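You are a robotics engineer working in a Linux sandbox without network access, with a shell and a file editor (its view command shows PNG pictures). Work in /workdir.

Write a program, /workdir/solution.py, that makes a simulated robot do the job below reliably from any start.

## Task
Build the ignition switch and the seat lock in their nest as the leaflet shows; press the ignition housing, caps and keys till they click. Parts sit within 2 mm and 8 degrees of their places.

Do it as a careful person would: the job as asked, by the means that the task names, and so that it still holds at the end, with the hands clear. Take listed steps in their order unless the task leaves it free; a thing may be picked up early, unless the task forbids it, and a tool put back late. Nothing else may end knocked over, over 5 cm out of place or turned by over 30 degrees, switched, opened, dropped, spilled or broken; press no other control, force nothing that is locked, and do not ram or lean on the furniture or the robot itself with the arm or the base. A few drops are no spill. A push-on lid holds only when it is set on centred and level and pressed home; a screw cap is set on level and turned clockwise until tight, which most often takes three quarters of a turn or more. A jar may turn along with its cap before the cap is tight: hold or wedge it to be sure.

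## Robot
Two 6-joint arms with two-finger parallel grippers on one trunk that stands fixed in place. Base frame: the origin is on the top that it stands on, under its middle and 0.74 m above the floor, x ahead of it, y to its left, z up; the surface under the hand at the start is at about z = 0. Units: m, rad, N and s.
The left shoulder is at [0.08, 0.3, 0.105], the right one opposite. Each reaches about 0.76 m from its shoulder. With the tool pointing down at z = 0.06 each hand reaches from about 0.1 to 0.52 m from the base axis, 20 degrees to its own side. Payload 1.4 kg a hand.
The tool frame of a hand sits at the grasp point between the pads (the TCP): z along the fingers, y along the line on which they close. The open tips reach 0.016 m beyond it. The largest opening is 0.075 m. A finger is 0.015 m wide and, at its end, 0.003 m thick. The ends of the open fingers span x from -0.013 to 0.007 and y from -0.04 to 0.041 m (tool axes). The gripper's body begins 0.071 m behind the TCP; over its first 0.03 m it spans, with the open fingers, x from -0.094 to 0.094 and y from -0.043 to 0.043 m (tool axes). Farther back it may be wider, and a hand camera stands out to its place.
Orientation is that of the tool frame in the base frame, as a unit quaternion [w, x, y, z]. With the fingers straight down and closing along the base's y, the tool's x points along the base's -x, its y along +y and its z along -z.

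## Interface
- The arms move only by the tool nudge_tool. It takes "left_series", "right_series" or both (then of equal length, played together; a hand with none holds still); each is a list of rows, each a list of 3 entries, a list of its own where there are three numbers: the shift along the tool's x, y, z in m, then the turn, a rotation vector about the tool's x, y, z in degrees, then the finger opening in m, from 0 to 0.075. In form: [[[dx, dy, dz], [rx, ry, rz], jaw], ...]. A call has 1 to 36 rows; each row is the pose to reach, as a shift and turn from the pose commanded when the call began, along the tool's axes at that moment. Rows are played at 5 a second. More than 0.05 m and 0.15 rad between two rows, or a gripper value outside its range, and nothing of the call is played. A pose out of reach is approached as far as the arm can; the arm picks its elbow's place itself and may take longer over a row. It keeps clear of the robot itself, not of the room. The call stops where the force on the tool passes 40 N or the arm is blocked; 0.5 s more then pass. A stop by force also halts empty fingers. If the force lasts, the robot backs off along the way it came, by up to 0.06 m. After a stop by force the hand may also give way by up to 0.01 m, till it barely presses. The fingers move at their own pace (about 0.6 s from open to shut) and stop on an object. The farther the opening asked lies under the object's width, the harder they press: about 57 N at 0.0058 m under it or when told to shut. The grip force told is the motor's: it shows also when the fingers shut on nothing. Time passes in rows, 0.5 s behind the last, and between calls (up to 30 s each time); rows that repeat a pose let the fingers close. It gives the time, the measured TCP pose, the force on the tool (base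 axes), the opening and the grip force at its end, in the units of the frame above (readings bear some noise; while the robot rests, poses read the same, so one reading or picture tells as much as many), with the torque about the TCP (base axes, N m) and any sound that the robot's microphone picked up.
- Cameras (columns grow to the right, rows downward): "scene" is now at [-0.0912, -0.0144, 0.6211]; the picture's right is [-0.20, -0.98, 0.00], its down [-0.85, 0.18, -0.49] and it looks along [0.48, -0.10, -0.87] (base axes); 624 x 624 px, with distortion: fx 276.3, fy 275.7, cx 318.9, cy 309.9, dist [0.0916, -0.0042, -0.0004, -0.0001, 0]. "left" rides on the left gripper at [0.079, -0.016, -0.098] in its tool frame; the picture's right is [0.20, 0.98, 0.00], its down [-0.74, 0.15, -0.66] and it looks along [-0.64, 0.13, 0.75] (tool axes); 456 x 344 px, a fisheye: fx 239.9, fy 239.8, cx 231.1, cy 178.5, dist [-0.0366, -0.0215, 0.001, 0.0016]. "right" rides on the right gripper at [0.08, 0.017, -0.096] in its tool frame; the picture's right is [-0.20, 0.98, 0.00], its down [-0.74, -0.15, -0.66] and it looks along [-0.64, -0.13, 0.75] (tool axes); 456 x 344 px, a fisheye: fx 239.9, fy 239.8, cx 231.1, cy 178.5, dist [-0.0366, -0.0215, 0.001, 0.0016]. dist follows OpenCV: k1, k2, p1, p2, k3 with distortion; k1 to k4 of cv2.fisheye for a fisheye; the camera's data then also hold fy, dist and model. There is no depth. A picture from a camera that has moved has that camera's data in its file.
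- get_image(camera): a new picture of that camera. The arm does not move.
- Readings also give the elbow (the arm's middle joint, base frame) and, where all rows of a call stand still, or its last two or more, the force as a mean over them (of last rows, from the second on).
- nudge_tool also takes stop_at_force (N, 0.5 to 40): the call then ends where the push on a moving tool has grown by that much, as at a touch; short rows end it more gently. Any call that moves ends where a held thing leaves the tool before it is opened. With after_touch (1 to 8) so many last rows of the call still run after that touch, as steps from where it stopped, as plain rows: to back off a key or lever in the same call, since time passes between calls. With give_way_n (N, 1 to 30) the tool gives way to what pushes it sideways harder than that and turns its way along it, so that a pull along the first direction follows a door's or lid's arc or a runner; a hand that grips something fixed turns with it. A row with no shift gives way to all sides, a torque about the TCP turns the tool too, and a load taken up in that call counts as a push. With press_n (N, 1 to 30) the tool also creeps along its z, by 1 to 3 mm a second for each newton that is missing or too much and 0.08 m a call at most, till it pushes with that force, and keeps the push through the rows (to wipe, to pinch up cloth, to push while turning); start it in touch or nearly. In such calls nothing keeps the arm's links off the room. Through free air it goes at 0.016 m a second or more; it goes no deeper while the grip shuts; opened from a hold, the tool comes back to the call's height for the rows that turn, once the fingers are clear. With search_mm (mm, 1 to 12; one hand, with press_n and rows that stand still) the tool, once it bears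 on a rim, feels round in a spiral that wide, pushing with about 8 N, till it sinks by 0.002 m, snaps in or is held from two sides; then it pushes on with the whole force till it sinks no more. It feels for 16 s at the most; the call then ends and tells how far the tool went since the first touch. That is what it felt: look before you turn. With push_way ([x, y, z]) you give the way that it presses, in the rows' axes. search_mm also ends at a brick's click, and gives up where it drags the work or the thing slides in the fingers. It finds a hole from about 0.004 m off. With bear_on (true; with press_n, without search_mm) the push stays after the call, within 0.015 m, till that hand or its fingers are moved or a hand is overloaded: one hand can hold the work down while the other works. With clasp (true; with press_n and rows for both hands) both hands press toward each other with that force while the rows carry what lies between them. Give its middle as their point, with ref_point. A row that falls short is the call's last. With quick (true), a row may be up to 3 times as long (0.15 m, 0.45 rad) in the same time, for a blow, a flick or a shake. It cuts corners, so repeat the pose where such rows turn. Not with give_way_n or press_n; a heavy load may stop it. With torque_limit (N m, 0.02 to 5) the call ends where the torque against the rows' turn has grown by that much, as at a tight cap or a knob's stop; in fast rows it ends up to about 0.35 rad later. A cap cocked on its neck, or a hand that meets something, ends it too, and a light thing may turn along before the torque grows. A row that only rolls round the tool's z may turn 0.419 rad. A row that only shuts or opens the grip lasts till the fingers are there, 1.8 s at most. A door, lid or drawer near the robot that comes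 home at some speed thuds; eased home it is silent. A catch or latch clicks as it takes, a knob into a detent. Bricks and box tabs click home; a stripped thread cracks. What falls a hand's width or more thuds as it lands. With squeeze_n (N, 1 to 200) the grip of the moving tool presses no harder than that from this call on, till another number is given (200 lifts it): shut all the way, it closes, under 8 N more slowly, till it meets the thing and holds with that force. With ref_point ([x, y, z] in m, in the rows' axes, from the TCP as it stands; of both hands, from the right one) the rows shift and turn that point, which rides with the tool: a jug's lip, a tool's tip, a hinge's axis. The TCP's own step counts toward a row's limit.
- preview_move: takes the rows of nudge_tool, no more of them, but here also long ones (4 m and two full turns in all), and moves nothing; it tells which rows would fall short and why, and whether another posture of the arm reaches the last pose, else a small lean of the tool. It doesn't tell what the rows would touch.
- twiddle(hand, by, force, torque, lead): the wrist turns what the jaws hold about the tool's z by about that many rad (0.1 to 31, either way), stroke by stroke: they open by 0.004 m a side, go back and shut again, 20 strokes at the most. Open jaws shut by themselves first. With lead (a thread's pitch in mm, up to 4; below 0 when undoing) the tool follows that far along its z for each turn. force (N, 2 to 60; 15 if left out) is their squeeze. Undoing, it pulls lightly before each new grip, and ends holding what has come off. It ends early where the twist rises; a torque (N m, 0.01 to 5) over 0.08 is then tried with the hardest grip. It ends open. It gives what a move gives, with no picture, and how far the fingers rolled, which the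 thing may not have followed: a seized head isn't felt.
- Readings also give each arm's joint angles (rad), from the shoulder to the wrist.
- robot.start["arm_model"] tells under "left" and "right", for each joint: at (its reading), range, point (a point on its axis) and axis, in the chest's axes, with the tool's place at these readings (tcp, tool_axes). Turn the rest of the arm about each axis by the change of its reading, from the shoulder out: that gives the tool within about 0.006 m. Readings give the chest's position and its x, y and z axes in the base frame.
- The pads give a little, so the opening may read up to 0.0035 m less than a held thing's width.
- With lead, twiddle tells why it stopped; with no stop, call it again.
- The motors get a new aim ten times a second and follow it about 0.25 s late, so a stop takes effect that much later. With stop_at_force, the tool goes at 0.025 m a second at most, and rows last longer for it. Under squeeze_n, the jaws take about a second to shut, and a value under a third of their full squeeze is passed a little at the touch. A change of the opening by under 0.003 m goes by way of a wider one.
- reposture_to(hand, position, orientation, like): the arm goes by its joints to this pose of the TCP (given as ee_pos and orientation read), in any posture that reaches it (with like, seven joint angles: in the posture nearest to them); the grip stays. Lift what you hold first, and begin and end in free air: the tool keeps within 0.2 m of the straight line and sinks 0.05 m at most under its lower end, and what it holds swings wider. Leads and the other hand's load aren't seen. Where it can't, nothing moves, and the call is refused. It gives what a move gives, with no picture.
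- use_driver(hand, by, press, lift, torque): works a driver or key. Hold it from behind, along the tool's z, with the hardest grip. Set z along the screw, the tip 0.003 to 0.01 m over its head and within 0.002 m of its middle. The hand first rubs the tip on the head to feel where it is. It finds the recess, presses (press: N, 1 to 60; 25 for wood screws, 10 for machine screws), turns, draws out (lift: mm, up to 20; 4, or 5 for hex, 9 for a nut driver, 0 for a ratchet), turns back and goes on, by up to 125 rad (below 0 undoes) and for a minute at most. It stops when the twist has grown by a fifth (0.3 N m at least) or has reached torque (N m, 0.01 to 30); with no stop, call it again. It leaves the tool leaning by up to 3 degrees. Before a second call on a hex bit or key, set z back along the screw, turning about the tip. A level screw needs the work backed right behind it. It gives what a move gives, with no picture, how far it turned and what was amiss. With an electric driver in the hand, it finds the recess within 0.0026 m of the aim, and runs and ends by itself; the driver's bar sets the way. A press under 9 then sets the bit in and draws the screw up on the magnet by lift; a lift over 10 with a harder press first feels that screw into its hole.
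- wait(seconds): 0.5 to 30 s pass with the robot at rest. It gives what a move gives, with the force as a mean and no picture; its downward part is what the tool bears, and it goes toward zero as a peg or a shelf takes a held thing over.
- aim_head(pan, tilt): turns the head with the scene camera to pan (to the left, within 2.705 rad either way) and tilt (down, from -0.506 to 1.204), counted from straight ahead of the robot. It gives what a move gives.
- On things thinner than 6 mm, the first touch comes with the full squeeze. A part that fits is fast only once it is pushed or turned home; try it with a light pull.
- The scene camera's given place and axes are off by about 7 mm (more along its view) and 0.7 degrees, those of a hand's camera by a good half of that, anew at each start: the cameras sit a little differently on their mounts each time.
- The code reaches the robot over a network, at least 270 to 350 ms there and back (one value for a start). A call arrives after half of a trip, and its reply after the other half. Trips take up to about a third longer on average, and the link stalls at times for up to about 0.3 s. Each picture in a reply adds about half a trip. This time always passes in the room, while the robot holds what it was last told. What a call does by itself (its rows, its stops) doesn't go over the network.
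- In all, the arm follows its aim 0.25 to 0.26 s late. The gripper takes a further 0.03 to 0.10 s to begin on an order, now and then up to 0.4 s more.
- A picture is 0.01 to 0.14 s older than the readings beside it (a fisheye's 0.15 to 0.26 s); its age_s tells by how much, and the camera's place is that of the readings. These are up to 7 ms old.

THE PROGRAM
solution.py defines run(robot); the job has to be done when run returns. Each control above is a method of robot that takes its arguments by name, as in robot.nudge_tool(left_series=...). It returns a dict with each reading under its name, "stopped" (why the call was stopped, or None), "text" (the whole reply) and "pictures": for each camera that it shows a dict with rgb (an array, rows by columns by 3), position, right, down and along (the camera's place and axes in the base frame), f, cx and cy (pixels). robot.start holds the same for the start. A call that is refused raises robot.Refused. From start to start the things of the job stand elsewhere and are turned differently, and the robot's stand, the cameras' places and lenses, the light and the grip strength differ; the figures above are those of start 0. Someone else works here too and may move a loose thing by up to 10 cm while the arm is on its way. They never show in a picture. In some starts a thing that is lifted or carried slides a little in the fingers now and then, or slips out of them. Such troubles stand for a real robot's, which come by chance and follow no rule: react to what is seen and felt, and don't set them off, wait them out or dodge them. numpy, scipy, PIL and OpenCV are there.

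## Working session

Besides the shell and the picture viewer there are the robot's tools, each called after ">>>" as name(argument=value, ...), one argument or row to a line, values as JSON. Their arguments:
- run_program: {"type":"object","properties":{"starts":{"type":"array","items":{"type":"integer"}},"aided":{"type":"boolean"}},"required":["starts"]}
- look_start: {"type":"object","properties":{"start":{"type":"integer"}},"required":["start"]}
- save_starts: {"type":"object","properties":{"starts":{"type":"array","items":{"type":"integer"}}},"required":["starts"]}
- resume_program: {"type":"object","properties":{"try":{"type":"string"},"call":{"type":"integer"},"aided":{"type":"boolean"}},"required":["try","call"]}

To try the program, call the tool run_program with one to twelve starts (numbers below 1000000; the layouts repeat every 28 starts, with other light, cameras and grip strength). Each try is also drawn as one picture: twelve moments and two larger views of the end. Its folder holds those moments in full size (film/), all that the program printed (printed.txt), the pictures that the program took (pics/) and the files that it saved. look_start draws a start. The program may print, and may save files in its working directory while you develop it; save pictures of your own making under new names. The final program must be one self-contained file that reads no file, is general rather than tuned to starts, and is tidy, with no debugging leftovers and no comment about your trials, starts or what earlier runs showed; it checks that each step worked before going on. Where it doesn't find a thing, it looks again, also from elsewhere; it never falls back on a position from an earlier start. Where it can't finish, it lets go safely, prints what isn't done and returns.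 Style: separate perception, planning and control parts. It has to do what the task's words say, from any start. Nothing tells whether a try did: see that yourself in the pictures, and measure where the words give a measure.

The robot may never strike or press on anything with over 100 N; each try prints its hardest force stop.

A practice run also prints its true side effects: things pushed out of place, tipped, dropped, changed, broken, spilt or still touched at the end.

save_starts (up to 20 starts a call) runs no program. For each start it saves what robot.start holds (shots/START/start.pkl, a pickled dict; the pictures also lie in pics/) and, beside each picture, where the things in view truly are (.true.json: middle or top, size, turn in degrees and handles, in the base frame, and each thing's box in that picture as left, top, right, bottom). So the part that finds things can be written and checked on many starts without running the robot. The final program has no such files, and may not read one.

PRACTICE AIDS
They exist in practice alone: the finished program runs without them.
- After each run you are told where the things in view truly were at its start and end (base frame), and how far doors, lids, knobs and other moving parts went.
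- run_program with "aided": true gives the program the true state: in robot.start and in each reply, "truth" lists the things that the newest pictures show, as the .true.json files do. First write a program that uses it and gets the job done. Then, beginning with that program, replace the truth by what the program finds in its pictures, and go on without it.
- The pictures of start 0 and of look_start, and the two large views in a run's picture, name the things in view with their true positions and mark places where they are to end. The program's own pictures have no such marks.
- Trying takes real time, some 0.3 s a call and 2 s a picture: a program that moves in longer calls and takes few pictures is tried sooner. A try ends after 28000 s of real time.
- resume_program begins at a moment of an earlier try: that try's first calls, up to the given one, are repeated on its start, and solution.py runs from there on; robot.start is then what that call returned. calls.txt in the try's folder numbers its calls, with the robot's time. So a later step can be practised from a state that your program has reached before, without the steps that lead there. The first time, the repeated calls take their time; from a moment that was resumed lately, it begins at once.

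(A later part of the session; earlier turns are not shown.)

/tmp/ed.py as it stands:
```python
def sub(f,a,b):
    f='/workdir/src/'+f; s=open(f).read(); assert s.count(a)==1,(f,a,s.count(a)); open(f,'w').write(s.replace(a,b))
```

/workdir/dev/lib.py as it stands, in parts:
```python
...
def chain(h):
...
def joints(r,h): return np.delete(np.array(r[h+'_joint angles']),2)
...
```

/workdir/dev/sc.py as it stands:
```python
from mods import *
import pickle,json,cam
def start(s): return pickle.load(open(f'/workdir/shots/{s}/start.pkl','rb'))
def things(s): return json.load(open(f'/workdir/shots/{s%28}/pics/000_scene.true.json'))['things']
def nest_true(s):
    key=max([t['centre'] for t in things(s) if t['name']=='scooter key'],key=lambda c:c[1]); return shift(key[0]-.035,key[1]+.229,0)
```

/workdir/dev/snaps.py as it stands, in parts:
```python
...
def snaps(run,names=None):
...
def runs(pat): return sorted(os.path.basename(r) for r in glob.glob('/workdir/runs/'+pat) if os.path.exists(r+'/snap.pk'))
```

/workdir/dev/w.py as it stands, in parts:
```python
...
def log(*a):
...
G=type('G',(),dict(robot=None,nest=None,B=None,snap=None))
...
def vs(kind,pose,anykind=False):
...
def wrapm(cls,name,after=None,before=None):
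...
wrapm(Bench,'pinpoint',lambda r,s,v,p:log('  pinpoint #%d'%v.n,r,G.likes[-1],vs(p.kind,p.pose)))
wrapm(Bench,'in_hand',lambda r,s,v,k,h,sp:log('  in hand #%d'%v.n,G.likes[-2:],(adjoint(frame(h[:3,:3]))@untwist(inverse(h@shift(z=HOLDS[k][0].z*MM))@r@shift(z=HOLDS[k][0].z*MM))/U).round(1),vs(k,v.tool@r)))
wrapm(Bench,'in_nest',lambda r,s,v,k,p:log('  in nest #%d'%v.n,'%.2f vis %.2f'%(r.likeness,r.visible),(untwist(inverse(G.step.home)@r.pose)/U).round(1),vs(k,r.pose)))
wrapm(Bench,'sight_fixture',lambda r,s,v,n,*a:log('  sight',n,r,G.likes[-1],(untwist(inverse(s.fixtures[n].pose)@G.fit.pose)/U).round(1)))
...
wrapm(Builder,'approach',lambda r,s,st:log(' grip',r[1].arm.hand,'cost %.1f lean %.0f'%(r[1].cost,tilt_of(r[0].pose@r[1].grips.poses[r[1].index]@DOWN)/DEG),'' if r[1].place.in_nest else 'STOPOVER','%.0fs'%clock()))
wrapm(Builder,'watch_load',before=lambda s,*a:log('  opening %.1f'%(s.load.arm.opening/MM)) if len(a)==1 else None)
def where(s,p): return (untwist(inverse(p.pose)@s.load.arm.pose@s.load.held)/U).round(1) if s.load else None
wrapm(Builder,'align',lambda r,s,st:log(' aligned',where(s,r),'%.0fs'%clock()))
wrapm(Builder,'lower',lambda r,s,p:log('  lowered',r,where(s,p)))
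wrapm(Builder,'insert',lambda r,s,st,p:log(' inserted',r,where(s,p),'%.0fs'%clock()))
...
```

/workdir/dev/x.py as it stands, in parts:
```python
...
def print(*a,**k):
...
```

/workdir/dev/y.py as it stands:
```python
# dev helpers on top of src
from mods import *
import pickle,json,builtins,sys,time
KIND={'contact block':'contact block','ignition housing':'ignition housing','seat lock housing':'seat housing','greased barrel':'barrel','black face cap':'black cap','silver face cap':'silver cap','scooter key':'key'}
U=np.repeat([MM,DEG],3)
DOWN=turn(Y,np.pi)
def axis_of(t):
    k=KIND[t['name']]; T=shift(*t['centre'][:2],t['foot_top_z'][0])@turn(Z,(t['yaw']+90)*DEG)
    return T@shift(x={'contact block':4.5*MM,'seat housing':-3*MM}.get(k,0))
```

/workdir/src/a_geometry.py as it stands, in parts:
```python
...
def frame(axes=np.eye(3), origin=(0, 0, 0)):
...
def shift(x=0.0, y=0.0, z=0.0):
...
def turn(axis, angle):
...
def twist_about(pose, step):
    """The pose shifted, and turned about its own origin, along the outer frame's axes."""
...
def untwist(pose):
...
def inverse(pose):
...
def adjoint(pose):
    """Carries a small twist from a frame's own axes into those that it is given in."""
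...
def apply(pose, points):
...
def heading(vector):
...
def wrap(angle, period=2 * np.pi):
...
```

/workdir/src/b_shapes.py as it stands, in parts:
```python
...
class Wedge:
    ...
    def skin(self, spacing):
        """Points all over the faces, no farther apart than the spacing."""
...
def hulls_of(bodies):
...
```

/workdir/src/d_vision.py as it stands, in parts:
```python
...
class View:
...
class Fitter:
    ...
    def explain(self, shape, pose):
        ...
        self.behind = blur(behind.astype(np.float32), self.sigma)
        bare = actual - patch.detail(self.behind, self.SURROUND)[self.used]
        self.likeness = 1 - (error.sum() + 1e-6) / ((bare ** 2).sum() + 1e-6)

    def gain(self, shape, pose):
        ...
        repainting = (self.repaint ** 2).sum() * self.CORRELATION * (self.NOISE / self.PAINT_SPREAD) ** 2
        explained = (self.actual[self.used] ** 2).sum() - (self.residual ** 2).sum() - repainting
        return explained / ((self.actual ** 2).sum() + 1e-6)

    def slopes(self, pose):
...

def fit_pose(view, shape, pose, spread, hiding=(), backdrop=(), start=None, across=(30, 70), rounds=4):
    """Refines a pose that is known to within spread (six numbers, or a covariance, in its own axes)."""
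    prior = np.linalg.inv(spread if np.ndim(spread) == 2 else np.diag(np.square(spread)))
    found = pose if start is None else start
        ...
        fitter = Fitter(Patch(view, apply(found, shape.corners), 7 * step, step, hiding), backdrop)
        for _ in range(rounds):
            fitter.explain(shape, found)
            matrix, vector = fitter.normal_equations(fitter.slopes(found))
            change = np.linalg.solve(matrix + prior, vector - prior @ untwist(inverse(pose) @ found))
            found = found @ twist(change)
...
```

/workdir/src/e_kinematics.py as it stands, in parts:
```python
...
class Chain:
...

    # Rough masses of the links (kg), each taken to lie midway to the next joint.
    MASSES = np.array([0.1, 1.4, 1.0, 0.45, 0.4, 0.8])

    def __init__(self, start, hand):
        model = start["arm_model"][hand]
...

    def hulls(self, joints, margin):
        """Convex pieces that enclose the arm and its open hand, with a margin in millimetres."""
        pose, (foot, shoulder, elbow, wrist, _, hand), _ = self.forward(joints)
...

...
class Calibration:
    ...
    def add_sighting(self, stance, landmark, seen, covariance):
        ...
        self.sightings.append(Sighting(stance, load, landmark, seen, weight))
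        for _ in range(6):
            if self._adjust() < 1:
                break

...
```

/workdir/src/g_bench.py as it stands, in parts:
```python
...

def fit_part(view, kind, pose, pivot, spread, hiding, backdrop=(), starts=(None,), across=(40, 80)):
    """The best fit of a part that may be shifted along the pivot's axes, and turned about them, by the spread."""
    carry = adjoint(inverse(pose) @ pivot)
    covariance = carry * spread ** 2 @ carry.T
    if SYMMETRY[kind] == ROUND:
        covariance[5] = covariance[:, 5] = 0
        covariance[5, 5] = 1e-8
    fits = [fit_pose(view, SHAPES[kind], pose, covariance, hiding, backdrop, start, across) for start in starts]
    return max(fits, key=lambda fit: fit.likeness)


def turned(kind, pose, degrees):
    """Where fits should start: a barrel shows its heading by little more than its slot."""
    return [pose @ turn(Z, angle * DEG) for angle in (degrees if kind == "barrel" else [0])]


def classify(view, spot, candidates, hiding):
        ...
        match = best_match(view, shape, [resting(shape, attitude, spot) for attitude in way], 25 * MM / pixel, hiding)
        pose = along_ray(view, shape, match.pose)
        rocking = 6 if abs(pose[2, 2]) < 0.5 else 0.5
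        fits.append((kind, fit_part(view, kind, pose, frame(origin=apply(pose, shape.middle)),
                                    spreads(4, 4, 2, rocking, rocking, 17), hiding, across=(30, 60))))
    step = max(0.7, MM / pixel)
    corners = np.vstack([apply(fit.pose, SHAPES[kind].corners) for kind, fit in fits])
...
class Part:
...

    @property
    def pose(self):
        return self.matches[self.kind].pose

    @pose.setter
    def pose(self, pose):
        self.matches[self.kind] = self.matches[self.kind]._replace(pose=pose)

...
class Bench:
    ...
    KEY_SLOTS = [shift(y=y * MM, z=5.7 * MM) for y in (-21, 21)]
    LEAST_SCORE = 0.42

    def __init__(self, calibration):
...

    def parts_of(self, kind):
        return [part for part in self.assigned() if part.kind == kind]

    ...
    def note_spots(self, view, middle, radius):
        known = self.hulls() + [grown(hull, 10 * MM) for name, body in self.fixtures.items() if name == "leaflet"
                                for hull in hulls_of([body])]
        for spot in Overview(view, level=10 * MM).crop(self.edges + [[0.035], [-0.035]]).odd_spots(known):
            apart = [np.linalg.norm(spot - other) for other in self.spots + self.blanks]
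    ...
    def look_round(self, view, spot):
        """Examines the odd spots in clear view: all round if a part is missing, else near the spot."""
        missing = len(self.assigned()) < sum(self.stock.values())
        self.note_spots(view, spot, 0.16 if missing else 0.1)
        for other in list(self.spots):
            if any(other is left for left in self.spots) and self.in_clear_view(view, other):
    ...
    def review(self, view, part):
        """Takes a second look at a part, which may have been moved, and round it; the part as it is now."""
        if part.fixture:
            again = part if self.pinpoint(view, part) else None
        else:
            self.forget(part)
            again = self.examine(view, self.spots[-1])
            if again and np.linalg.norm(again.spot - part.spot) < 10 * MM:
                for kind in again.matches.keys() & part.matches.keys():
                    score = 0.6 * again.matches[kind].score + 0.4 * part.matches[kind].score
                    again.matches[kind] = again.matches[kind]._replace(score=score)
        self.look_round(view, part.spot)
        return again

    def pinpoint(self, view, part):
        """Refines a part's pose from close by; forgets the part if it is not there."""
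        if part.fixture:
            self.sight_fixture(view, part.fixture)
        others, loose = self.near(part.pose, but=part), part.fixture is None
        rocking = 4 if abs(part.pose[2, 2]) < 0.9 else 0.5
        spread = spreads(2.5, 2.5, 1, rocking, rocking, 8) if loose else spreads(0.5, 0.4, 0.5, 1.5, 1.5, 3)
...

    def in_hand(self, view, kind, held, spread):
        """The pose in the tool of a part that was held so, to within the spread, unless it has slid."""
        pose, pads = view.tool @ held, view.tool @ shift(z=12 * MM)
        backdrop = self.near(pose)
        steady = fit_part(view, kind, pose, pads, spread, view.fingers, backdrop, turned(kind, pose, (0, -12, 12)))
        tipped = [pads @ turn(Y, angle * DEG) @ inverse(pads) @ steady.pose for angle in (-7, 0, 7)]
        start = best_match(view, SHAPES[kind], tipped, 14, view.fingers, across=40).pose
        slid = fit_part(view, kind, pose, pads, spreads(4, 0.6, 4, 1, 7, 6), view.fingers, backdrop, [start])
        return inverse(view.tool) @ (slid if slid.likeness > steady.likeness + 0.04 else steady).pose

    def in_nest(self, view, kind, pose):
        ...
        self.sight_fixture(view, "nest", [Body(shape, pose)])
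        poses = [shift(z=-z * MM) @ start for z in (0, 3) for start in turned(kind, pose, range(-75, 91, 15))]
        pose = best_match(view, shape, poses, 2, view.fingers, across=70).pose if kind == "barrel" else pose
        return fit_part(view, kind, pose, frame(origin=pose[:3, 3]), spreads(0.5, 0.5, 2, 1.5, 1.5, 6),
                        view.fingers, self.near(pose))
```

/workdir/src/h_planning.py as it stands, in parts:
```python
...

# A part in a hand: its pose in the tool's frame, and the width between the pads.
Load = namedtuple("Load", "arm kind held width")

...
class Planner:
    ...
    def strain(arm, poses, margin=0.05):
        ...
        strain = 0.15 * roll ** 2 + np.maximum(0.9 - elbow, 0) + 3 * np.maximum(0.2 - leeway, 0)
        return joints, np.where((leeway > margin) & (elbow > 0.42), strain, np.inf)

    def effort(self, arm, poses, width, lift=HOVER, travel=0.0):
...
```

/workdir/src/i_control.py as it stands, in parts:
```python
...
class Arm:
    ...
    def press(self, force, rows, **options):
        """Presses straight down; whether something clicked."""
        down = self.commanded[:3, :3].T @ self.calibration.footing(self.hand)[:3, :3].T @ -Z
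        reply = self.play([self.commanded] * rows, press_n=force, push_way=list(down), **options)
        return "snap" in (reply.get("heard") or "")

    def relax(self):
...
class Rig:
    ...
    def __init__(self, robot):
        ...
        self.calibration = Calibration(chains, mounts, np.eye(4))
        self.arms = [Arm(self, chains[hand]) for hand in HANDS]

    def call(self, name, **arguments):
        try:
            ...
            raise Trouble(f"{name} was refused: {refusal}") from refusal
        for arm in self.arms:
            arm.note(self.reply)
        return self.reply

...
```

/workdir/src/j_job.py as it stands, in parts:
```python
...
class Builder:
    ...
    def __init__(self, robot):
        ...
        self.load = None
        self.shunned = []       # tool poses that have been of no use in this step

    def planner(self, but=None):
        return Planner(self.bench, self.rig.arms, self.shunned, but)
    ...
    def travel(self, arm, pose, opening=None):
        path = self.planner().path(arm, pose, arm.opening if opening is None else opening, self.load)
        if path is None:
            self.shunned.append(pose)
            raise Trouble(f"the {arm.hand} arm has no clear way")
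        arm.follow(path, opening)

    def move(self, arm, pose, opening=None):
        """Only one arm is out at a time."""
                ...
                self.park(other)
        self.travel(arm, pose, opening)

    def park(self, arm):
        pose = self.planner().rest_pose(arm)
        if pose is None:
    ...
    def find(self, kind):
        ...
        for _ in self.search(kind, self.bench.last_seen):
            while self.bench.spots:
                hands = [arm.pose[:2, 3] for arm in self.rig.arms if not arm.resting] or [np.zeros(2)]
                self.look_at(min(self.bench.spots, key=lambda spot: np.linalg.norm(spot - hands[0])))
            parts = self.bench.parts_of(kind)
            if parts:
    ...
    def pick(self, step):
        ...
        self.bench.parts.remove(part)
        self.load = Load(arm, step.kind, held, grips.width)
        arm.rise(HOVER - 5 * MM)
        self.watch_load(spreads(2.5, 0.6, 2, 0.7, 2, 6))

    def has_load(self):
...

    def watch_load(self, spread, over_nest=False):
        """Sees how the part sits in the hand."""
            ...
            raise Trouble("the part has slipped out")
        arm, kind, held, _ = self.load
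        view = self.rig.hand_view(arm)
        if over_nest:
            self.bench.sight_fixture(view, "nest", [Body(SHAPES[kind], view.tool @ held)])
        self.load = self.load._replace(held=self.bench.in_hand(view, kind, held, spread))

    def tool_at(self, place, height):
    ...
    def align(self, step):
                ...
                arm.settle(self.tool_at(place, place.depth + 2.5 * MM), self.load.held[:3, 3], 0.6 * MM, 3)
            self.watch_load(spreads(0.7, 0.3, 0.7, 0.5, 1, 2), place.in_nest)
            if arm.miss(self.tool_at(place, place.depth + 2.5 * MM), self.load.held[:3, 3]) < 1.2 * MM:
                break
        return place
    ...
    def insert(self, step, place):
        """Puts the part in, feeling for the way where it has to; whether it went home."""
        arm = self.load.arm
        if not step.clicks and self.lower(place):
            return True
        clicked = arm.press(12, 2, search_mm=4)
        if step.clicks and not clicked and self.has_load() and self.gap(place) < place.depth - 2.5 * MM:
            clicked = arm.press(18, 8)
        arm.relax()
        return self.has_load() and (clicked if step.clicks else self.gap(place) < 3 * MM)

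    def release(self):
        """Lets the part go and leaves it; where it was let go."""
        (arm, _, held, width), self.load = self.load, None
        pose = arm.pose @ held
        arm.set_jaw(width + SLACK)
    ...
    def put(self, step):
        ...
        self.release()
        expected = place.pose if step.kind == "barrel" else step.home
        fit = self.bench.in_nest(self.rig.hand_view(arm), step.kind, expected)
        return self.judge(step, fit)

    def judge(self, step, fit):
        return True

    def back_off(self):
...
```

```bash
cd /workdir/dev; export OMP_NUM_THREADS=1; cp -r ../src src_ctx4; cat > e1.py <<'E'
from ed import sub
# self collision
sub('e_kinematics.py','''    MASSES = np.array([0.1, 1.4, 1.0, 0.45, 0.4, 0.8])
''','''    MASSES = np.array([0.1, 1.4, 1.0, 0.45, 0.4, 0.8])
    HAND = np.vstack([solid.skin(35 * MM) for solid in SHAPES["gripper"].solids + finger_shape(WIDE_OPEN).solids])
''')
sub('e_kinematics.py','''    def hulls(self, joints, margin):
''','''    def clearance(self, joints):
        """How far the hand stays from the upper arm, for many sets of joint angles."""
        shoulder, upper = self.points[1], self.points[2] - self.points[1]
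        poses = self.pose(np.where(np.arange(6) < 2, self.rest, joints))
        points = self.HAND @ np.swapaxes(poses[:, :3, :3], 1, 2) + poses[:, None, :3, 3] - shoulder
        along = np.clip(points @ upper / (upper @ upper), 0, 1)
        return np.linalg.norm(points - along[..., None] * upper, axis=2).min(1)

    def hulls(self, joints, margin):
''')
sub('h_planning.py','''        return joints, np.where((leeway > margin) & (elbow > 0.42), strain, np.inf)
''','''        folded = np.flatnonzero((elbow > 1.9) & (leeway > margin))
        clearance = arm.chain.clearance(joints[folded])
        strain[folded] += np.where(clearance < 50 * MM, np.inf, 1.0 * (clearance < 70 * MM))
        return joints, np.where((leeway > margin) & (elbow > 0.42), strain, np.inf)
''')
sub('j_job.py','''        path = self.planner().path(arm, pose, arm.opening if opening is None else opening, self.load)
        if path is None:
            self.shunned.append(pose)
            raise Trouble(f"the {arm.hand} arm has no clear way")
        arm.follow(path, opening)
''','''        path = self.planner().path(arm, pose, arm.opening if opening is None else opening, self.load)
        self.shunned.append(pose)
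        if path is None:
            raise Trouble(f"the {arm.hand} arm has no clear way")
        arm.follow(path, opening)
        self.shunned.pop()
''')
# gain against the backdrop; misfit
sub('d_vision.py','''        bare = actual - patch.detail(self.behind, self.SURROUND)[self.used]
        self.likeness = 1 - (error.sum() + 1e-6) / ((bare ** 2).sum() + 1e-6)
''','''        bare = ((actual - patch.detail(self.behind, self.SURROUND)[self.used]) ** 2).sum()
        self.explained = bare - error.sum()
        self.likeness = self.explained / (bare + 1e-6)
''')
sub('d_vision.py','''        explained = (self.actual[self.used] ** 2).sum() - (self.residual ** 2).sum() - repainting
        return explained / ((self.actual ** 2).sum() + 1e-6)
''','''        return (self.explained - repainting) / ((self.actual ** 2).sum() + 1e-6)
''')
sub('d_vision.py','''def fit_pose(view, shape, pose, spread, hiding=(), backdrop=(), start=None, across=(30, 70), rounds=4):
    """Refines a pose that is known to within spread (six numbers, or a covariance, in its own axes)."""
''','''def fit_pose(view, shape, pose, spread, hiding=(), backdrop=(), start=None, across=(30, 70), misfit=np.zeros((6, 6))):
    """Refines a pose that is known to within spread (six numbers, or a covariance, in its own axes).

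    The misfit is the covariance of the error that remains in any picture because the shape is not exact.
    """
''')
sub('d_vision.py','''        for _ in range(rounds):
            fitter.explain(shape, found)
            matrix, vector = fitter.normal_equations(fitter.slopes(found))
''','''        for _ in range(4):
            fitter.explain(shape, found)
            matrix, vector = fitter.normal_equations(fitter.slopes(found))
            trust = np.linalg.inv(np.eye(6) + matrix @ misfit)
            matrix, vector = trust @ matrix, trust @ vector
''')
sub('g_bench.py','''def fit_part(view, kind, pose, pivot, spread, hiding, backdrop=(), starts=(None,), across=(40, 80)):
    """The best fit of a part that may be shifted along the pivot's axes, and turned about them, by the spread."""
    carry = adjoint(inverse(pose) @ pivot)
    covariance = carry * spread ** 2 @ carry.T
    if SYMMETRY[kind] == ROUND:
        covariance[5] = covariance[:, 5] = 0
        covariance[5, 5] = 1e-8
    fits = [fit_pose(view, SHAPES[kind], pose, covariance, hiding, backdrop, start, across) for start in starts]
    return max(fits, key=lambda fit: fit.likeness)


def turned(kind, pose, degrees):
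    """Where fits should start: a barrel shows its heading by little more than its slot."""
    return [pose @ turn(Z, angle * DEG) for angle in (degrees if kind == "barrel" else [0])]
''','''def set_down(view, shape, pose):
    """The pose brought onto the mat along the line of sight, and levelled if the part stands on an end."""
    if abs(pose[2, 2]) > 0.9:
        pose = twist_about(pose, np.append(np.zeros(3), np.cross(pose[:3, 2], Z) * np.sign(pose[2, 2])))
    return along_ray(view, shape, pose)


def covariance_about(pivot, spread, pose):
    """The covariance, in a pose's own axes, of shifts along the pivot's axes and turns about them."""
    carry = adjoint(inverse(pose) @ pivot)
    return carry * spread ** 2 @ carry.T


def fit_part(view, kind, pose, pivot, spread, hiding, backdrop=(), start=None, across=(40, 80)):
    """The fit of a part that may be shifted along the pivot's axes, and turned about them, by the spread."""
    shape = SHAPES[kind]
    covariance = covariance_about(pivot, spread, pose)
    if SYMMETRY[kind] == ROUND:
        covariance[5] = covariance[:, 5] = 0
        covariance[5, 5] = 1e-8
    ray = shape.middle - apply(inverse(pose), view.eye)
    misfit = covariance_about(shift(*shape.middle), spreads(0, 0, 0, 1.5, 1.5, 1), np.eye(4))
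    misfit[:3, :3] += np.outer(ray, ray) * 0.012 ** 2
    return fit_pose(view, shape, pose, covariance, hiding, backdrop, start, across, misfit)


def best_turned(view, kind, pose, hiding, backdrop=(), reach=180):
    """The pose turned about its own axis, by up to reach degrees, till tabs, ears and slots fit best."""
    if SYMMETRY[kind] == ROUND:
        return pose
    shape, reach = SHAPES[kind], min(reach, 180 // SYMMETRY[kind])
    poses = [pose @ turn(Z, angle * DEG) for angle in range(-reach, reach + 1, 10)]
    step = max(0.7, view.size_of(Body(shape, pose)) / 60)
    corners = np.vstack([apply(each, shape.corners) for each in poses])
    judge = Fitter(Patch(view, corners, 5 * step, step, hiding), backdrop)
    return max(poses, key=lambda each: judge.gain(shape, each))


def fit_on_mat(view, kind, pose, hiding, across):
    """The fit of a part that rests on the mat at about this pose."""
    pose = set_down(view, SHAPES[kind], pose)
    rocking = 6 if abs(pose[2, 2]) < 0.9 else 0.5
    pivot = frame(origin=apply(pose, SHAPES[kind].middle))
    return fit_part(view, kind, pose, pivot, spreads(4, 4, 1.5, rocking, rocking, 15), hiding, across=across)
''')
sub('g_bench.py','''        pose = along_ray(view, shape, match.pose)
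        rocking = 6 if abs(pose[2, 2]) < 0.5 else 0.5
        fits.append((kind, fit_part(view, kind, pose, frame(origin=apply(pose, shape.middle)),
                                    spreads(4, 4, 2, rocking, rocking, 17), hiding, across=(30, 60))))
''','''        fit = fit_on_mat(view, kind, match.pose, hiding, (30, 60))
        if fit.likeness > 0.3 and abs(fit.pose[2, 2]) > 0.9 and SYMMETRY[kind] != ROUND:
            fit = fit_on_mat(view, kind, best_turned(view, kind, fit.pose, hiding), hiding, (60,))
        fits.append((kind, fit))
''')
sub('g_bench.py','''        if part.fixture:
            self.sight_fixture(view, part.fixture)
        others, loose = self.near(part.pose, but=part), part.fixture is None
        rocking = 4 if abs(part.pose[2, 2]) < 0.9 else 0.5
        spread = spreads(2.5, 2.5, 1, rocking, rocking, 8) if loose else spreads(0.5, 0.4, 0.5, 1.5, 1.5, 3)
        pivot = frame(origin=apply(part.pose, part.body.shape.middle))
        starts = [part.pose]
        if loose:
            match = best_match(view, part.body.shape, turned(part.kind, part.pose, range(-75, 91, 15)), 8,
                               view.fingers + others, across=60)
            starts = turned(part.kind, along_ray(view, part.body.shape, match.pose, lowest(*part.body)), [0])
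        fit = fit_part(view, part.kind, starts[0], pivot, spread, view.fingers + others * loose, others * (not loose))
        if fit.likeness < 0.35:
            self.forget(part)
            return False
        part.pose = fit.pose
        return True
''','''        kind, others = part.kind, self.near(part.pose, but=part)
        if part.fixture:
            self.sight_fixture(view, part.fixture)
            fit = fit_part(view, kind, part.pose, part.pose, spreads(0.4, 0.4, 0.4, 0.6, 0.6, 3), view.fingers, others)
        else:
            hiding = view.fingers + others
            pose = best_match(view, SHAPES[kind], [part.pose], 8, hiding, across=60).pose
            fit = fit_on_mat(view, kind, pose, hiding, (40, 80))
            if abs(pose[2, 2]) > 0.9:
                fit = fit_on_mat(view, kind, best_turned(view, kind, fit.pose, hiding), hiding, (80,))
        if fit.likeness < 0.35:
            self.forget(part)
            return False
        if part.fixture != "key holder":
            part.pose = fit.pose
        return True
''')
sub('g_bench.py','''    def in_hand(self, view, kind, held, spread):
        """The pose in the tool of a part that was held so, to within the spread, unless it has slid."""
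        pose, pads = view.tool @ held, view.tool @ shift(z=12 * MM)
        backdrop = self.near(pose)
        steady = fit_part(view, kind, pose, pads, spread, view.fingers, backdrop, turned(kind, pose, (0, -12, 12)))
        tipped = [pads @ turn(Y, angle * DEG) @ inverse(pads) @ steady.pose for angle in (-7, 0, 7)]
        start = best_match(view, SHAPES[kind], tipped, 14, view.fingers, across=40).pose
        slid = fit_part(view, kind, pose, pads, spreads(4, 0.6, 4, 1, 7, 6), view.fingers, backdrop, [start])
        return inverse(view.tool) @ (slid if slid.likeness > steady.likeness + 0.04 else steady).pose
''','''    def in_hand(self, view, load):
        """The load as it is now seen to sit in the hand: much as it was taken, unless it has slid."""
        kind, taken, pads = load.kind, view.tool @ load.taken, view.tool @ shift(z=12 * MM)
        fit = partial(fit_part, view, kind, taken, pads, hiding=view.fingers, backdrop=self.near(taken))
        steady = fit(spreads(2, 0.6, 1.2, 0.7, 2, 6), start=view.tool @ load.held)
        if kind == "barrel":
            start = best_turned(view, kind, steady.pose, view.fingers, self.near(taken), 30)
            steady = fit(spreads(2, 0.6, 1.2, 0.7, 2, 15), start=start)
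        tipped = [pads @ turn(Y, angle * DEG) @ inverse(pads) @ steady.pose for angle in (-7, 0, 7)]
        start = best_match(view, SHAPES[kind], tipped, 14, view.fingers, across=40).pose
        slid = fit(spreads(4, 0.6, 4, 1, 7, 6), start=start)
        if slid.likeness > steady.likeness + 0.08:
            return load._replace(taken=inverse(view.tool) @ slid.pose, held=inverse(view.tool) @ slid.pose)
        return load._replace(held=inverse(view.tool) @ steady.pose)
''')
sub('g_bench.py','''        poses = [shift(z=-z * MM) @ start for z in (0, 3) for start in turned(kind, pose, range(-75, 91, 15))]
        pose = best_match(view, shape, poses, 2, view.fingers, across=70).pose if kind == "barrel" else pose
        return fit_part(view, kind, pose, frame(origin=pose[:3, 3]), spreads(0.5, 0.5, 2, 1.5, 1.5, 6),
                        view.fingers, self.near(pose))
''','''        for _ in range(1 + (kind == "barrel")):
            fit = fit_part(view, kind, pose, frame(origin=pose[:3, 3]), spreads(0.4, 0.4, 3, 1, 1, 8), view.fingers, self.near(pose))
            pose = pose @ turn(Z, heading((inverse(pose) @ best_turned(view, kind, fit.pose, view.fingers, self.near(pose)))[:, 0]))
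        return fit
''')
# spots
sub('g_bench.py','''    LEAST_SCORE = 0.42
''','''    LEAST_SCORE, SURE_SCORE = 0.42, 0.54
''')
sub('g_bench.py','''    def parts_of(self, kind):
''','''    def complete(self):
        """Whether all parts are surely known."""
        return sum(part.score > self.SURE_SCORE for part in self.assigned()) == sum(self.stock.values())

    def next_spot(self, start):
        """The odd spot to go to from here, or None if there is no need; those beside known things come last."""
        if self.complete():
            self.parts = [part for part in self.parts if part.score > self.SURE_SCORE]
            self.spots.clear()
        outlines = [cv2.convexHull(hull[:, :2].astype(np.float32)) for hull in self.hulls()]

        def remoteness(spot):
            room = -max(cv2.pointPolygonTest(outline, tuple(spot), True) for outline in outlines)
            return np.linalg.norm(spot - start) + (room < 30 * MM) + (spot[0] > 0.22)
        return min(self.spots, key=remoteness, default=None)

    def parts_of(self, kind):
''')
sub('g_bench.py','''    @property
    def body(self):
''','''    @property
    def score(self):
        return self.matches[self.kind].score

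    @property
    def body(self):
''')
sub('g_bench.py','''        known = self.hulls() + [grown(hull, 10 * MM) for name, body in self.fixtures.items() if name == "leaflet"
                                for hull in hulls_of([body])]
''','''        known = [grown(hull, 8 * MM) for hull in self.hulls()]
''')
sub('g_bench.py','''        missing = len(self.assigned()) < sum(self.stock.values())
        self.note_spots(view, spot, 0.16 if missing else 0.1)
''','''        self.note_spots(view, spot, 0.1 if self.complete() else 0.16)
''')
sub('j_job.py','''            while self.bench.spots:
                hands = [arm.pose[:2, 3] for arm in self.rig.arms if not arm.resting] or [np.zeros(2)]
                self.look_at(min(self.bench.spots, key=lambda spot: np.linalg.norm(spot - hands[0])))
''','''            while (spot := self.bench.next_spot(self.last_place)) is not None:
                self.look_at(spot)
''')
sub('j_job.py','''        self.shunned = []       # tool poses that have been of no use in this step
''','''        self.shunned = []       # tool poses that have been of no use in this step
        self.last_place = np.zeros(2)
''')
sub('j_job.py','''        self.travel(arm, pose, opening)

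    def park(''','''        self.travel(arm, pose, opening)
        self.last_place = pose[:2, 3]

    def park(''')
sub('h_planning.py','''# A part in a hand: its pose in the tool's frame, and the width between the pads.
Load = namedtuple("Load", "arm kind held width")''','''# A part in a hand: the width between the pads, and its pose in the tool's frame, as taken and as last seen.
Load = namedtuple("Load", "arm kind width taken held")''')
sub('j_job.py','''        self.load = Load(arm, step.kind, held, grips.width)
        arm.rise(HOVER - 5 * MM)
        self.watch_load(spreads(2.5, 0.6, 2, 0.7, 2, 6))
''','''        self.load = Load(arm, step.kind, grips.width, held, held)
        arm.rise(HOVER - 5 * MM)
        self.watch_load()
''')
sub('j_job.py','''    def watch_load(self, spread, over_nest=False):''','''    def watch_load(self, over_nest=False):''')
sub('j_job.py','''        arm, kind, held, _ = self.load
        view = self.rig.hand_view(arm)
        if over_nest:
            self.bench.sight_fixture(view, "nest", [Body(SHAPES[kind], view.tool @ held)])
        self.load = self.load._replace(held=self.bench.in_hand(view, kind, held, spread))
''','''        view = self.rig.hand_view(self.load.arm)
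        if over_nest:
            self.bench.sight_fixture(view, "nest", [Body(SHAPES[self.load.kind], view.tool @ self.load.held)])
        self.load = self.bench.in_hand(view, self.load)
''')
sub('j_job.py','''        for _ in range(6):
            if place is None or arm.miss''','''        for looks in range(6):
            if place is None or arm.miss''')
sub('j_job.py','''            self.watch_load(spreads(0.7, 0.3, 0.7, 0.5, 1, 2), place.in_nest)
            if arm.miss(self.tool_at(place, place.depth + 2.5 * MM), self.load.held[:3, 3]) < 1.2 * MM:
''','''            self.watch_load(place.in_nest)
            if arm.miss(self.tool_at(place, place.depth + 2.5 * MM), self.load.held[:3, 3]) < (1 + 0.25 * looks) * MM:
''')
sub('j_job.py','''        (arm, _, held, width), self.load = self.load, None
''','''        (arm, _, width, _, held), self.load = self.load, None
''')
sub('j_job.py','''        expected = place.pose if step.kind == "barrel" else step.home
        fit = self.bench.in_nest(self.rig.hand_view(arm), step.kind, expected)
        return self.judge(step, fit)

    def judge(self, step, fit):
        return True
''','''        expected = frame(place.pose[:3, :3], step.home[:3, 3])
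        return self.judge(step, self.bench.in_nest(self.rig.hand_view(arm), step.kind, expected))

    def judge(self, step, fit):
        """Whether the part is seen to be home; if not, the bench learns where it is."""
        height = fit.pose[2, 3] - step.home[2, 3]
        askew = abs(wrap(heading(fit.pose[:, 0]), 2 * np.pi / SYMMETRY[step.kind]))
        if step.clicks:
            return True
        if fit.likeness < 0.35:
            self.bench.expect(step.kind, step.home[:2, 3])
        elif height < 1.2 * MM or (height < 2.8 * MM and askew < 6 * DEG):
            return True
        else:
            self.bench.add_part(step.kind, shift(z=max(0, 3 * MM - height)) @ fit.pose, "nest")
        return False
''')
E
python e1.py; cat > q1.py <<'E'
from snaps import *
import w
import collections
for run in runs('012*'):
    for name,b,v,a in snaps(run,['examine','pinpoint']):
        t0=time.time()
        if name=='examine': p=b.examine(v,a[0])
        else: p=a[0] if b.pinpoint(v,a[0]) else None
        if not p: continue
        k,T,tilt,c=min(v.truth,key=lambda t:np.linalg.norm(t[3][:2]-p.spot))
        y=wrap(heading(p.pose[:,0])-heading(T[:,0]),2*np.pi/SYMMETRY[k])/DEG*(SYMMETRY[k]<3)
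        e=(apply(p.pose,p.body.shape.middle)-c)/MM
        if k!=p.kind or abs(y)>4 or np.abs(e).max()>3.5: print(run[4:],name[:3],v.n,p.kind[:6],k[:6],'%.2f'%p.score,e.round(1),'yaw %.0f'%y,'%.1fs'%(time.time()-t0))
E
sed -i 's/^import w$//' q1.py; time python q1.py
```

```text
start0 exa 45 igniti igniti 0.72 [ 4.1 -0.1  0.3] yaw 1 4.1s
start0 exa 52 seat h seat h 0.63 [-2.7 -4.7  0.6] yaw -1 3.7s
start0 exa 54 contac seat h 0.46 [-0.5  8.1 -5.4] yaw -87 2.5s
start0 exa 58 contac key 0.45 [ 284.4 -261.1  -21. ] yaw -64 2.8s
start0 exa 123 igniti igniti 0.65 [ 5.6  2.6 -0.3] yaw -1 3.3s
start12 exa 26 barrel barrel 0.87 [-0.2 -0.1  0.4] yaw 10 3.6s
start4 exa 31 barrel barrel 0.79 [ 3.4  1.3 -0.1] yaw 5 3.7s
start4 exa 35 igniti igniti 0.70 [3.7 3.3 0.1] yaw 1 5.8s
start4 exa 45 igniti silver 0.44 [12.5 31.6  6.9] yaw 0 2.9s
start4 exa 109 igniti igniti 0.67 [2.1 3.8 0.1] yaw -1 3.5s
start4 pin 113 igniti igniti 0.70 [ 2.4  4.6 -0.3] yaw -2 0.7s
start4 pin 158 barrel barrel 0.80 [-1.8 -0.2 -0.4] yaw 6 0.4s
start4 pin 160 barrel barrel 0.80 [-1.9 -0.6 -0.4] yaw 8 0.4s
start4 pin 186 barrel barrel 0.60 [4.1 1.2 0.1] yaw -3 0.4s
real	5m57.470s
user	5m50.653s
sys	0m0.787s
```

```bash
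cd /workdir/dev; export OMP_NUM_THREADS=1; cat > e2.py <<'E'
from ed import sub
sub('g_bench.py','range(-reach, reach + 1, 10)]','range(-reach, reach + 1, 15)]')
sub('g_bench.py','view.size_of(Body(shape, pose)) / 60)','view.size_of(Body(shape, pose)) / 50)')
sub('g_bench.py','if fit.likeness > 0.3 and','if fit.likeness > 0.4 and')
sub('i_control.py','''        """Presses straight down; whether something clicked."""
        down = self.commanded[:3, :3].T @ self.calibration.footing(self.hand)[:3, :3].T @ -Z
        reply = self.play([self.commanded] * rows, press_n=force, push_way=list(down), **options)
        return "snap" in (reply.get("heard") or "")
''','''        """Presses straight down."""
        down = self.commanded[:3, :3].T @ self.calibration.footing(self.hand)[:3, :3].T @ -Z
        self.play([self.commanded] * rows, press_n=force, push_way=list(down), **options)
''')
sub('i_control.py','''        self.arms = [Arm(self, chains[hand]) for hand in HANDS]
''','''        self.arms = [Arm(self, chains[hand]) for hand in HANDS]
        self.clicks = 0
''')
sub('i_control.py','''        for arm in self.arms:
            arm.note(self.reply)
''','''        self.clicks += "snap" in (self.reply.get("heard") or "")
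        for arm in self.arms:
            arm.note(self.reply)
''')
sub('j_job.py','''        arm = self.load.arm
        if not step.clicks and self.lower(place):
            return True
        clicked = arm.press(12, 2, search_mm=4)
        if step.clicks and not clicked and self.has_load() and self.gap(place) < place.depth - 2.5 * MM:
            clicked = arm.press(18, 8)
        arm.relax()
        return self.has_load() and (clicked if step.clicks else self.gap(place) < 3 * MM)
''','''        arm, clicks = self.load.arm, self.rig.clicks
        if not step.clicks and self.lower(place):
            return True
        arm.press(12, 2, search_mm=4)
        if step.clicks and self.rig.clicks == clicks and self.has_load() and self.gap(place) < place.depth - 2.5 * MM:
            arm.press(18, 8)
        arm.relax()
        if step.clicks:
            return self.rig.clicks > clicks
        return self.has_load() and self.gap(place) < 3 * MM
''')
E
python e2.py; python - <<'E'
s=open('w.py').read()
a=s.index("wrapm(Bench,'in_hand'"); b=s.index("wrapm(Bench,'in_nest'")
s=s[:a]+'''def true_held(k,v,pose):
    T=[t for t in (G.robot.truth or []) if t['name'] in KIND and KIND[t['name']]==k]
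    if not T or G.nest is None: return ''
    c=min((apply(G.nest,np.array(t['centre'])) for t in T),key=lambda c:np.linalg.norm(c-pose[:3,3])); return (apply(inverse(v.tool),c)/MM).round(1)
def _ih(r,s,v,l):
    h,k=l.held,l.kind; z=shift(z=HOLDS[k][0].z*MM)
    log('  in hand #%d'%v.n,G.likes[-2:],'SLID' if r.taken is not l.taken else '',(adjoint(frame(h[:3,:3]))@untwist(inverse(h@z)@r.held@z)/U).round(1),vs(k,v.tool@r.held),'T',true_held(k,v,v.tool@r.held))
wrapm(Bench,'in_hand',_ih)
'''+s[b:]
s=s.replace("if len(a)==1 else None)","if len(a)==0 else None)")
s=s.replace("wrapm(Builder,'lower'","wrapm(Builder,'judge',lambda r,s,*a:None if r else log('!! judged not home'))\nwrapm(Builder,'lower'")
open('w.py','w').write(s)
E
cat > ../solution.py <<'E'
import sys; sys.path.insert(0,'/workdir/dev')
from w import run
E
python -c "import w"; cat p1.py | head -50
```

```text
# offline planner test on saved starts with true part poses
from y import *
import sc,sys,time
class R:
    Refused=KeyError
def world(s):
    r=R(); r.start=sc.start(s); B=Builder(r); rig=B.rig; pic=r.start['pictures']['scene']
    nest=Bench.find_nest(rig.scene_view(pic)); rig.calibration.stand=inverse(nest); B.bench=b=Bench(rig.calibration); b.survey(rig.scene_view(pic))
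    Nt=sc.nest_true(s); ns=len(b.spots)
    for t in sc.things(s):
        if t['name'] in KIND and KIND[t['name']]!='key': b.add_part(KIND[t['name']],inverse(Nt)@axis_of(t),None)
    b.spots=[]
    return B,b,ns
def jump(arm,q): arm.stance=arm.stance._replace(joints=q)
if __name__=='__main__':
  for s in map(int,sys.argv[1:]):
    t0=time.time(); B,b,ns=world(s); out=[]
    for a in B.rig.arms:
        P=B.planner(); p=P.rest_pose(a); path=P.path(a,p,.075); jump(a,path[-1]); a.rest=path[-1]; out.append('%.0f/%d'%(path[-1][0]/DEG,len(path)))
    out.append('cal %s'%[len(list(B.planner().calibration_poses(a))) for a in B.rig.arms])
    out.append('view %s'%''.join('.' if B.planner().viewpoint(p.spot) else 'X' for p in b.parts))
    for st in STEPS:
        for it in range(3):
            ps=b.parts_of(st.kind)
            if not ps: out.append('none'); break
            m,part=min(((Route(B.planner(but=p),st).pick(p),p) for p in ps),key=lambda x:x[0].cost)
            if m.arm is None: out.append('XXX'); b.parts.remove(part); break
            g=m.grips.poses[m.index]; a=m.arm; lean=tilt_of(part.pose@g@DOWN)/DEG
            p1=B.planner().path(a,shift(z=HOVER)@part.pose@g,m.grips.width+SLACK); b.parts.remove(part)
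            if p1: jump(a,p1[-1])
            load=Load(a,st.kind,inverse(g),m.grips.width); p2=B.planner().path(a,shift(z=m.place.depth+.014)@m.place.pose@g,m.grips.width,load)
            out.append('%s%.1f%s%s%s%s'%(a.hand[0],m.cost,'@%.0f'%lean if lean>3 else '','' if m.place.in_nest else 'S','' if p1 else '!1','' if p2 else '!2')); jump(a,a.rest)
            if m.place.in_nest: break
            b.add_part(st.kind,m.place.pose,None)
        b.add_built(st.kind,st.home)
    builtins.print(s,ns,len(b.cartons),*out,'%.0fs'%(time.time()-t0))
```

```bash
cd /workdir/dev; export OMP_NUM_THREADS=1; sed -i 's/load=Load(a,st.kind,inverse(g),m.grips.width)/load=Load(a,st.kind,m.grips.width,inverse(g),inverse(g))/' p1.py; (python p1.py 0 16 23 & python p1.py 12 24 21; wait)
```

```text
12 10 0 -39/9 -51/11 cal [5, 5] view ......... l0.6 l0.5 r1.1 l0.8 l0.9 l1.1 r1.0 r0.6 r0.6 16s
24 10 0 -30/8 -50/10 cal [5, 5] view ......... l0.6 l0.9@10 r1.5 l0.8 l1.0 l1.0 r1.0 r0.6 r0.6 14s
21 7 0 -31/8 -49/10 cal [5, 5] view ......... l1.0 l0.5 r0.6 l0.9 l4.4@40 l1.1 r1.0 r0.6 r0.6 15s
0 8 0 -21/7 -49/10 cal [5, 5] view ......... r4.8S l0.6 l1.9@10 r0.5 r0.8 r0.9 r1.1 r1.0 r0.6 r0.5 21s
16 7 0 -29/8 -51/11 cal [5, 5] view ......... l7.6@40S l0.9 r0.6 r0.8 r0.9 r1.1@10 l2.2 r1.0 r0.6 r0.6 16s
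23 7 0 -51/11 -49/10 cal [5, 5] view ......... l0.7 l0.7 r0.5 r0.9 l0.9 l2.6@30 l1.0 r0.9@10 r0.6 13s
```

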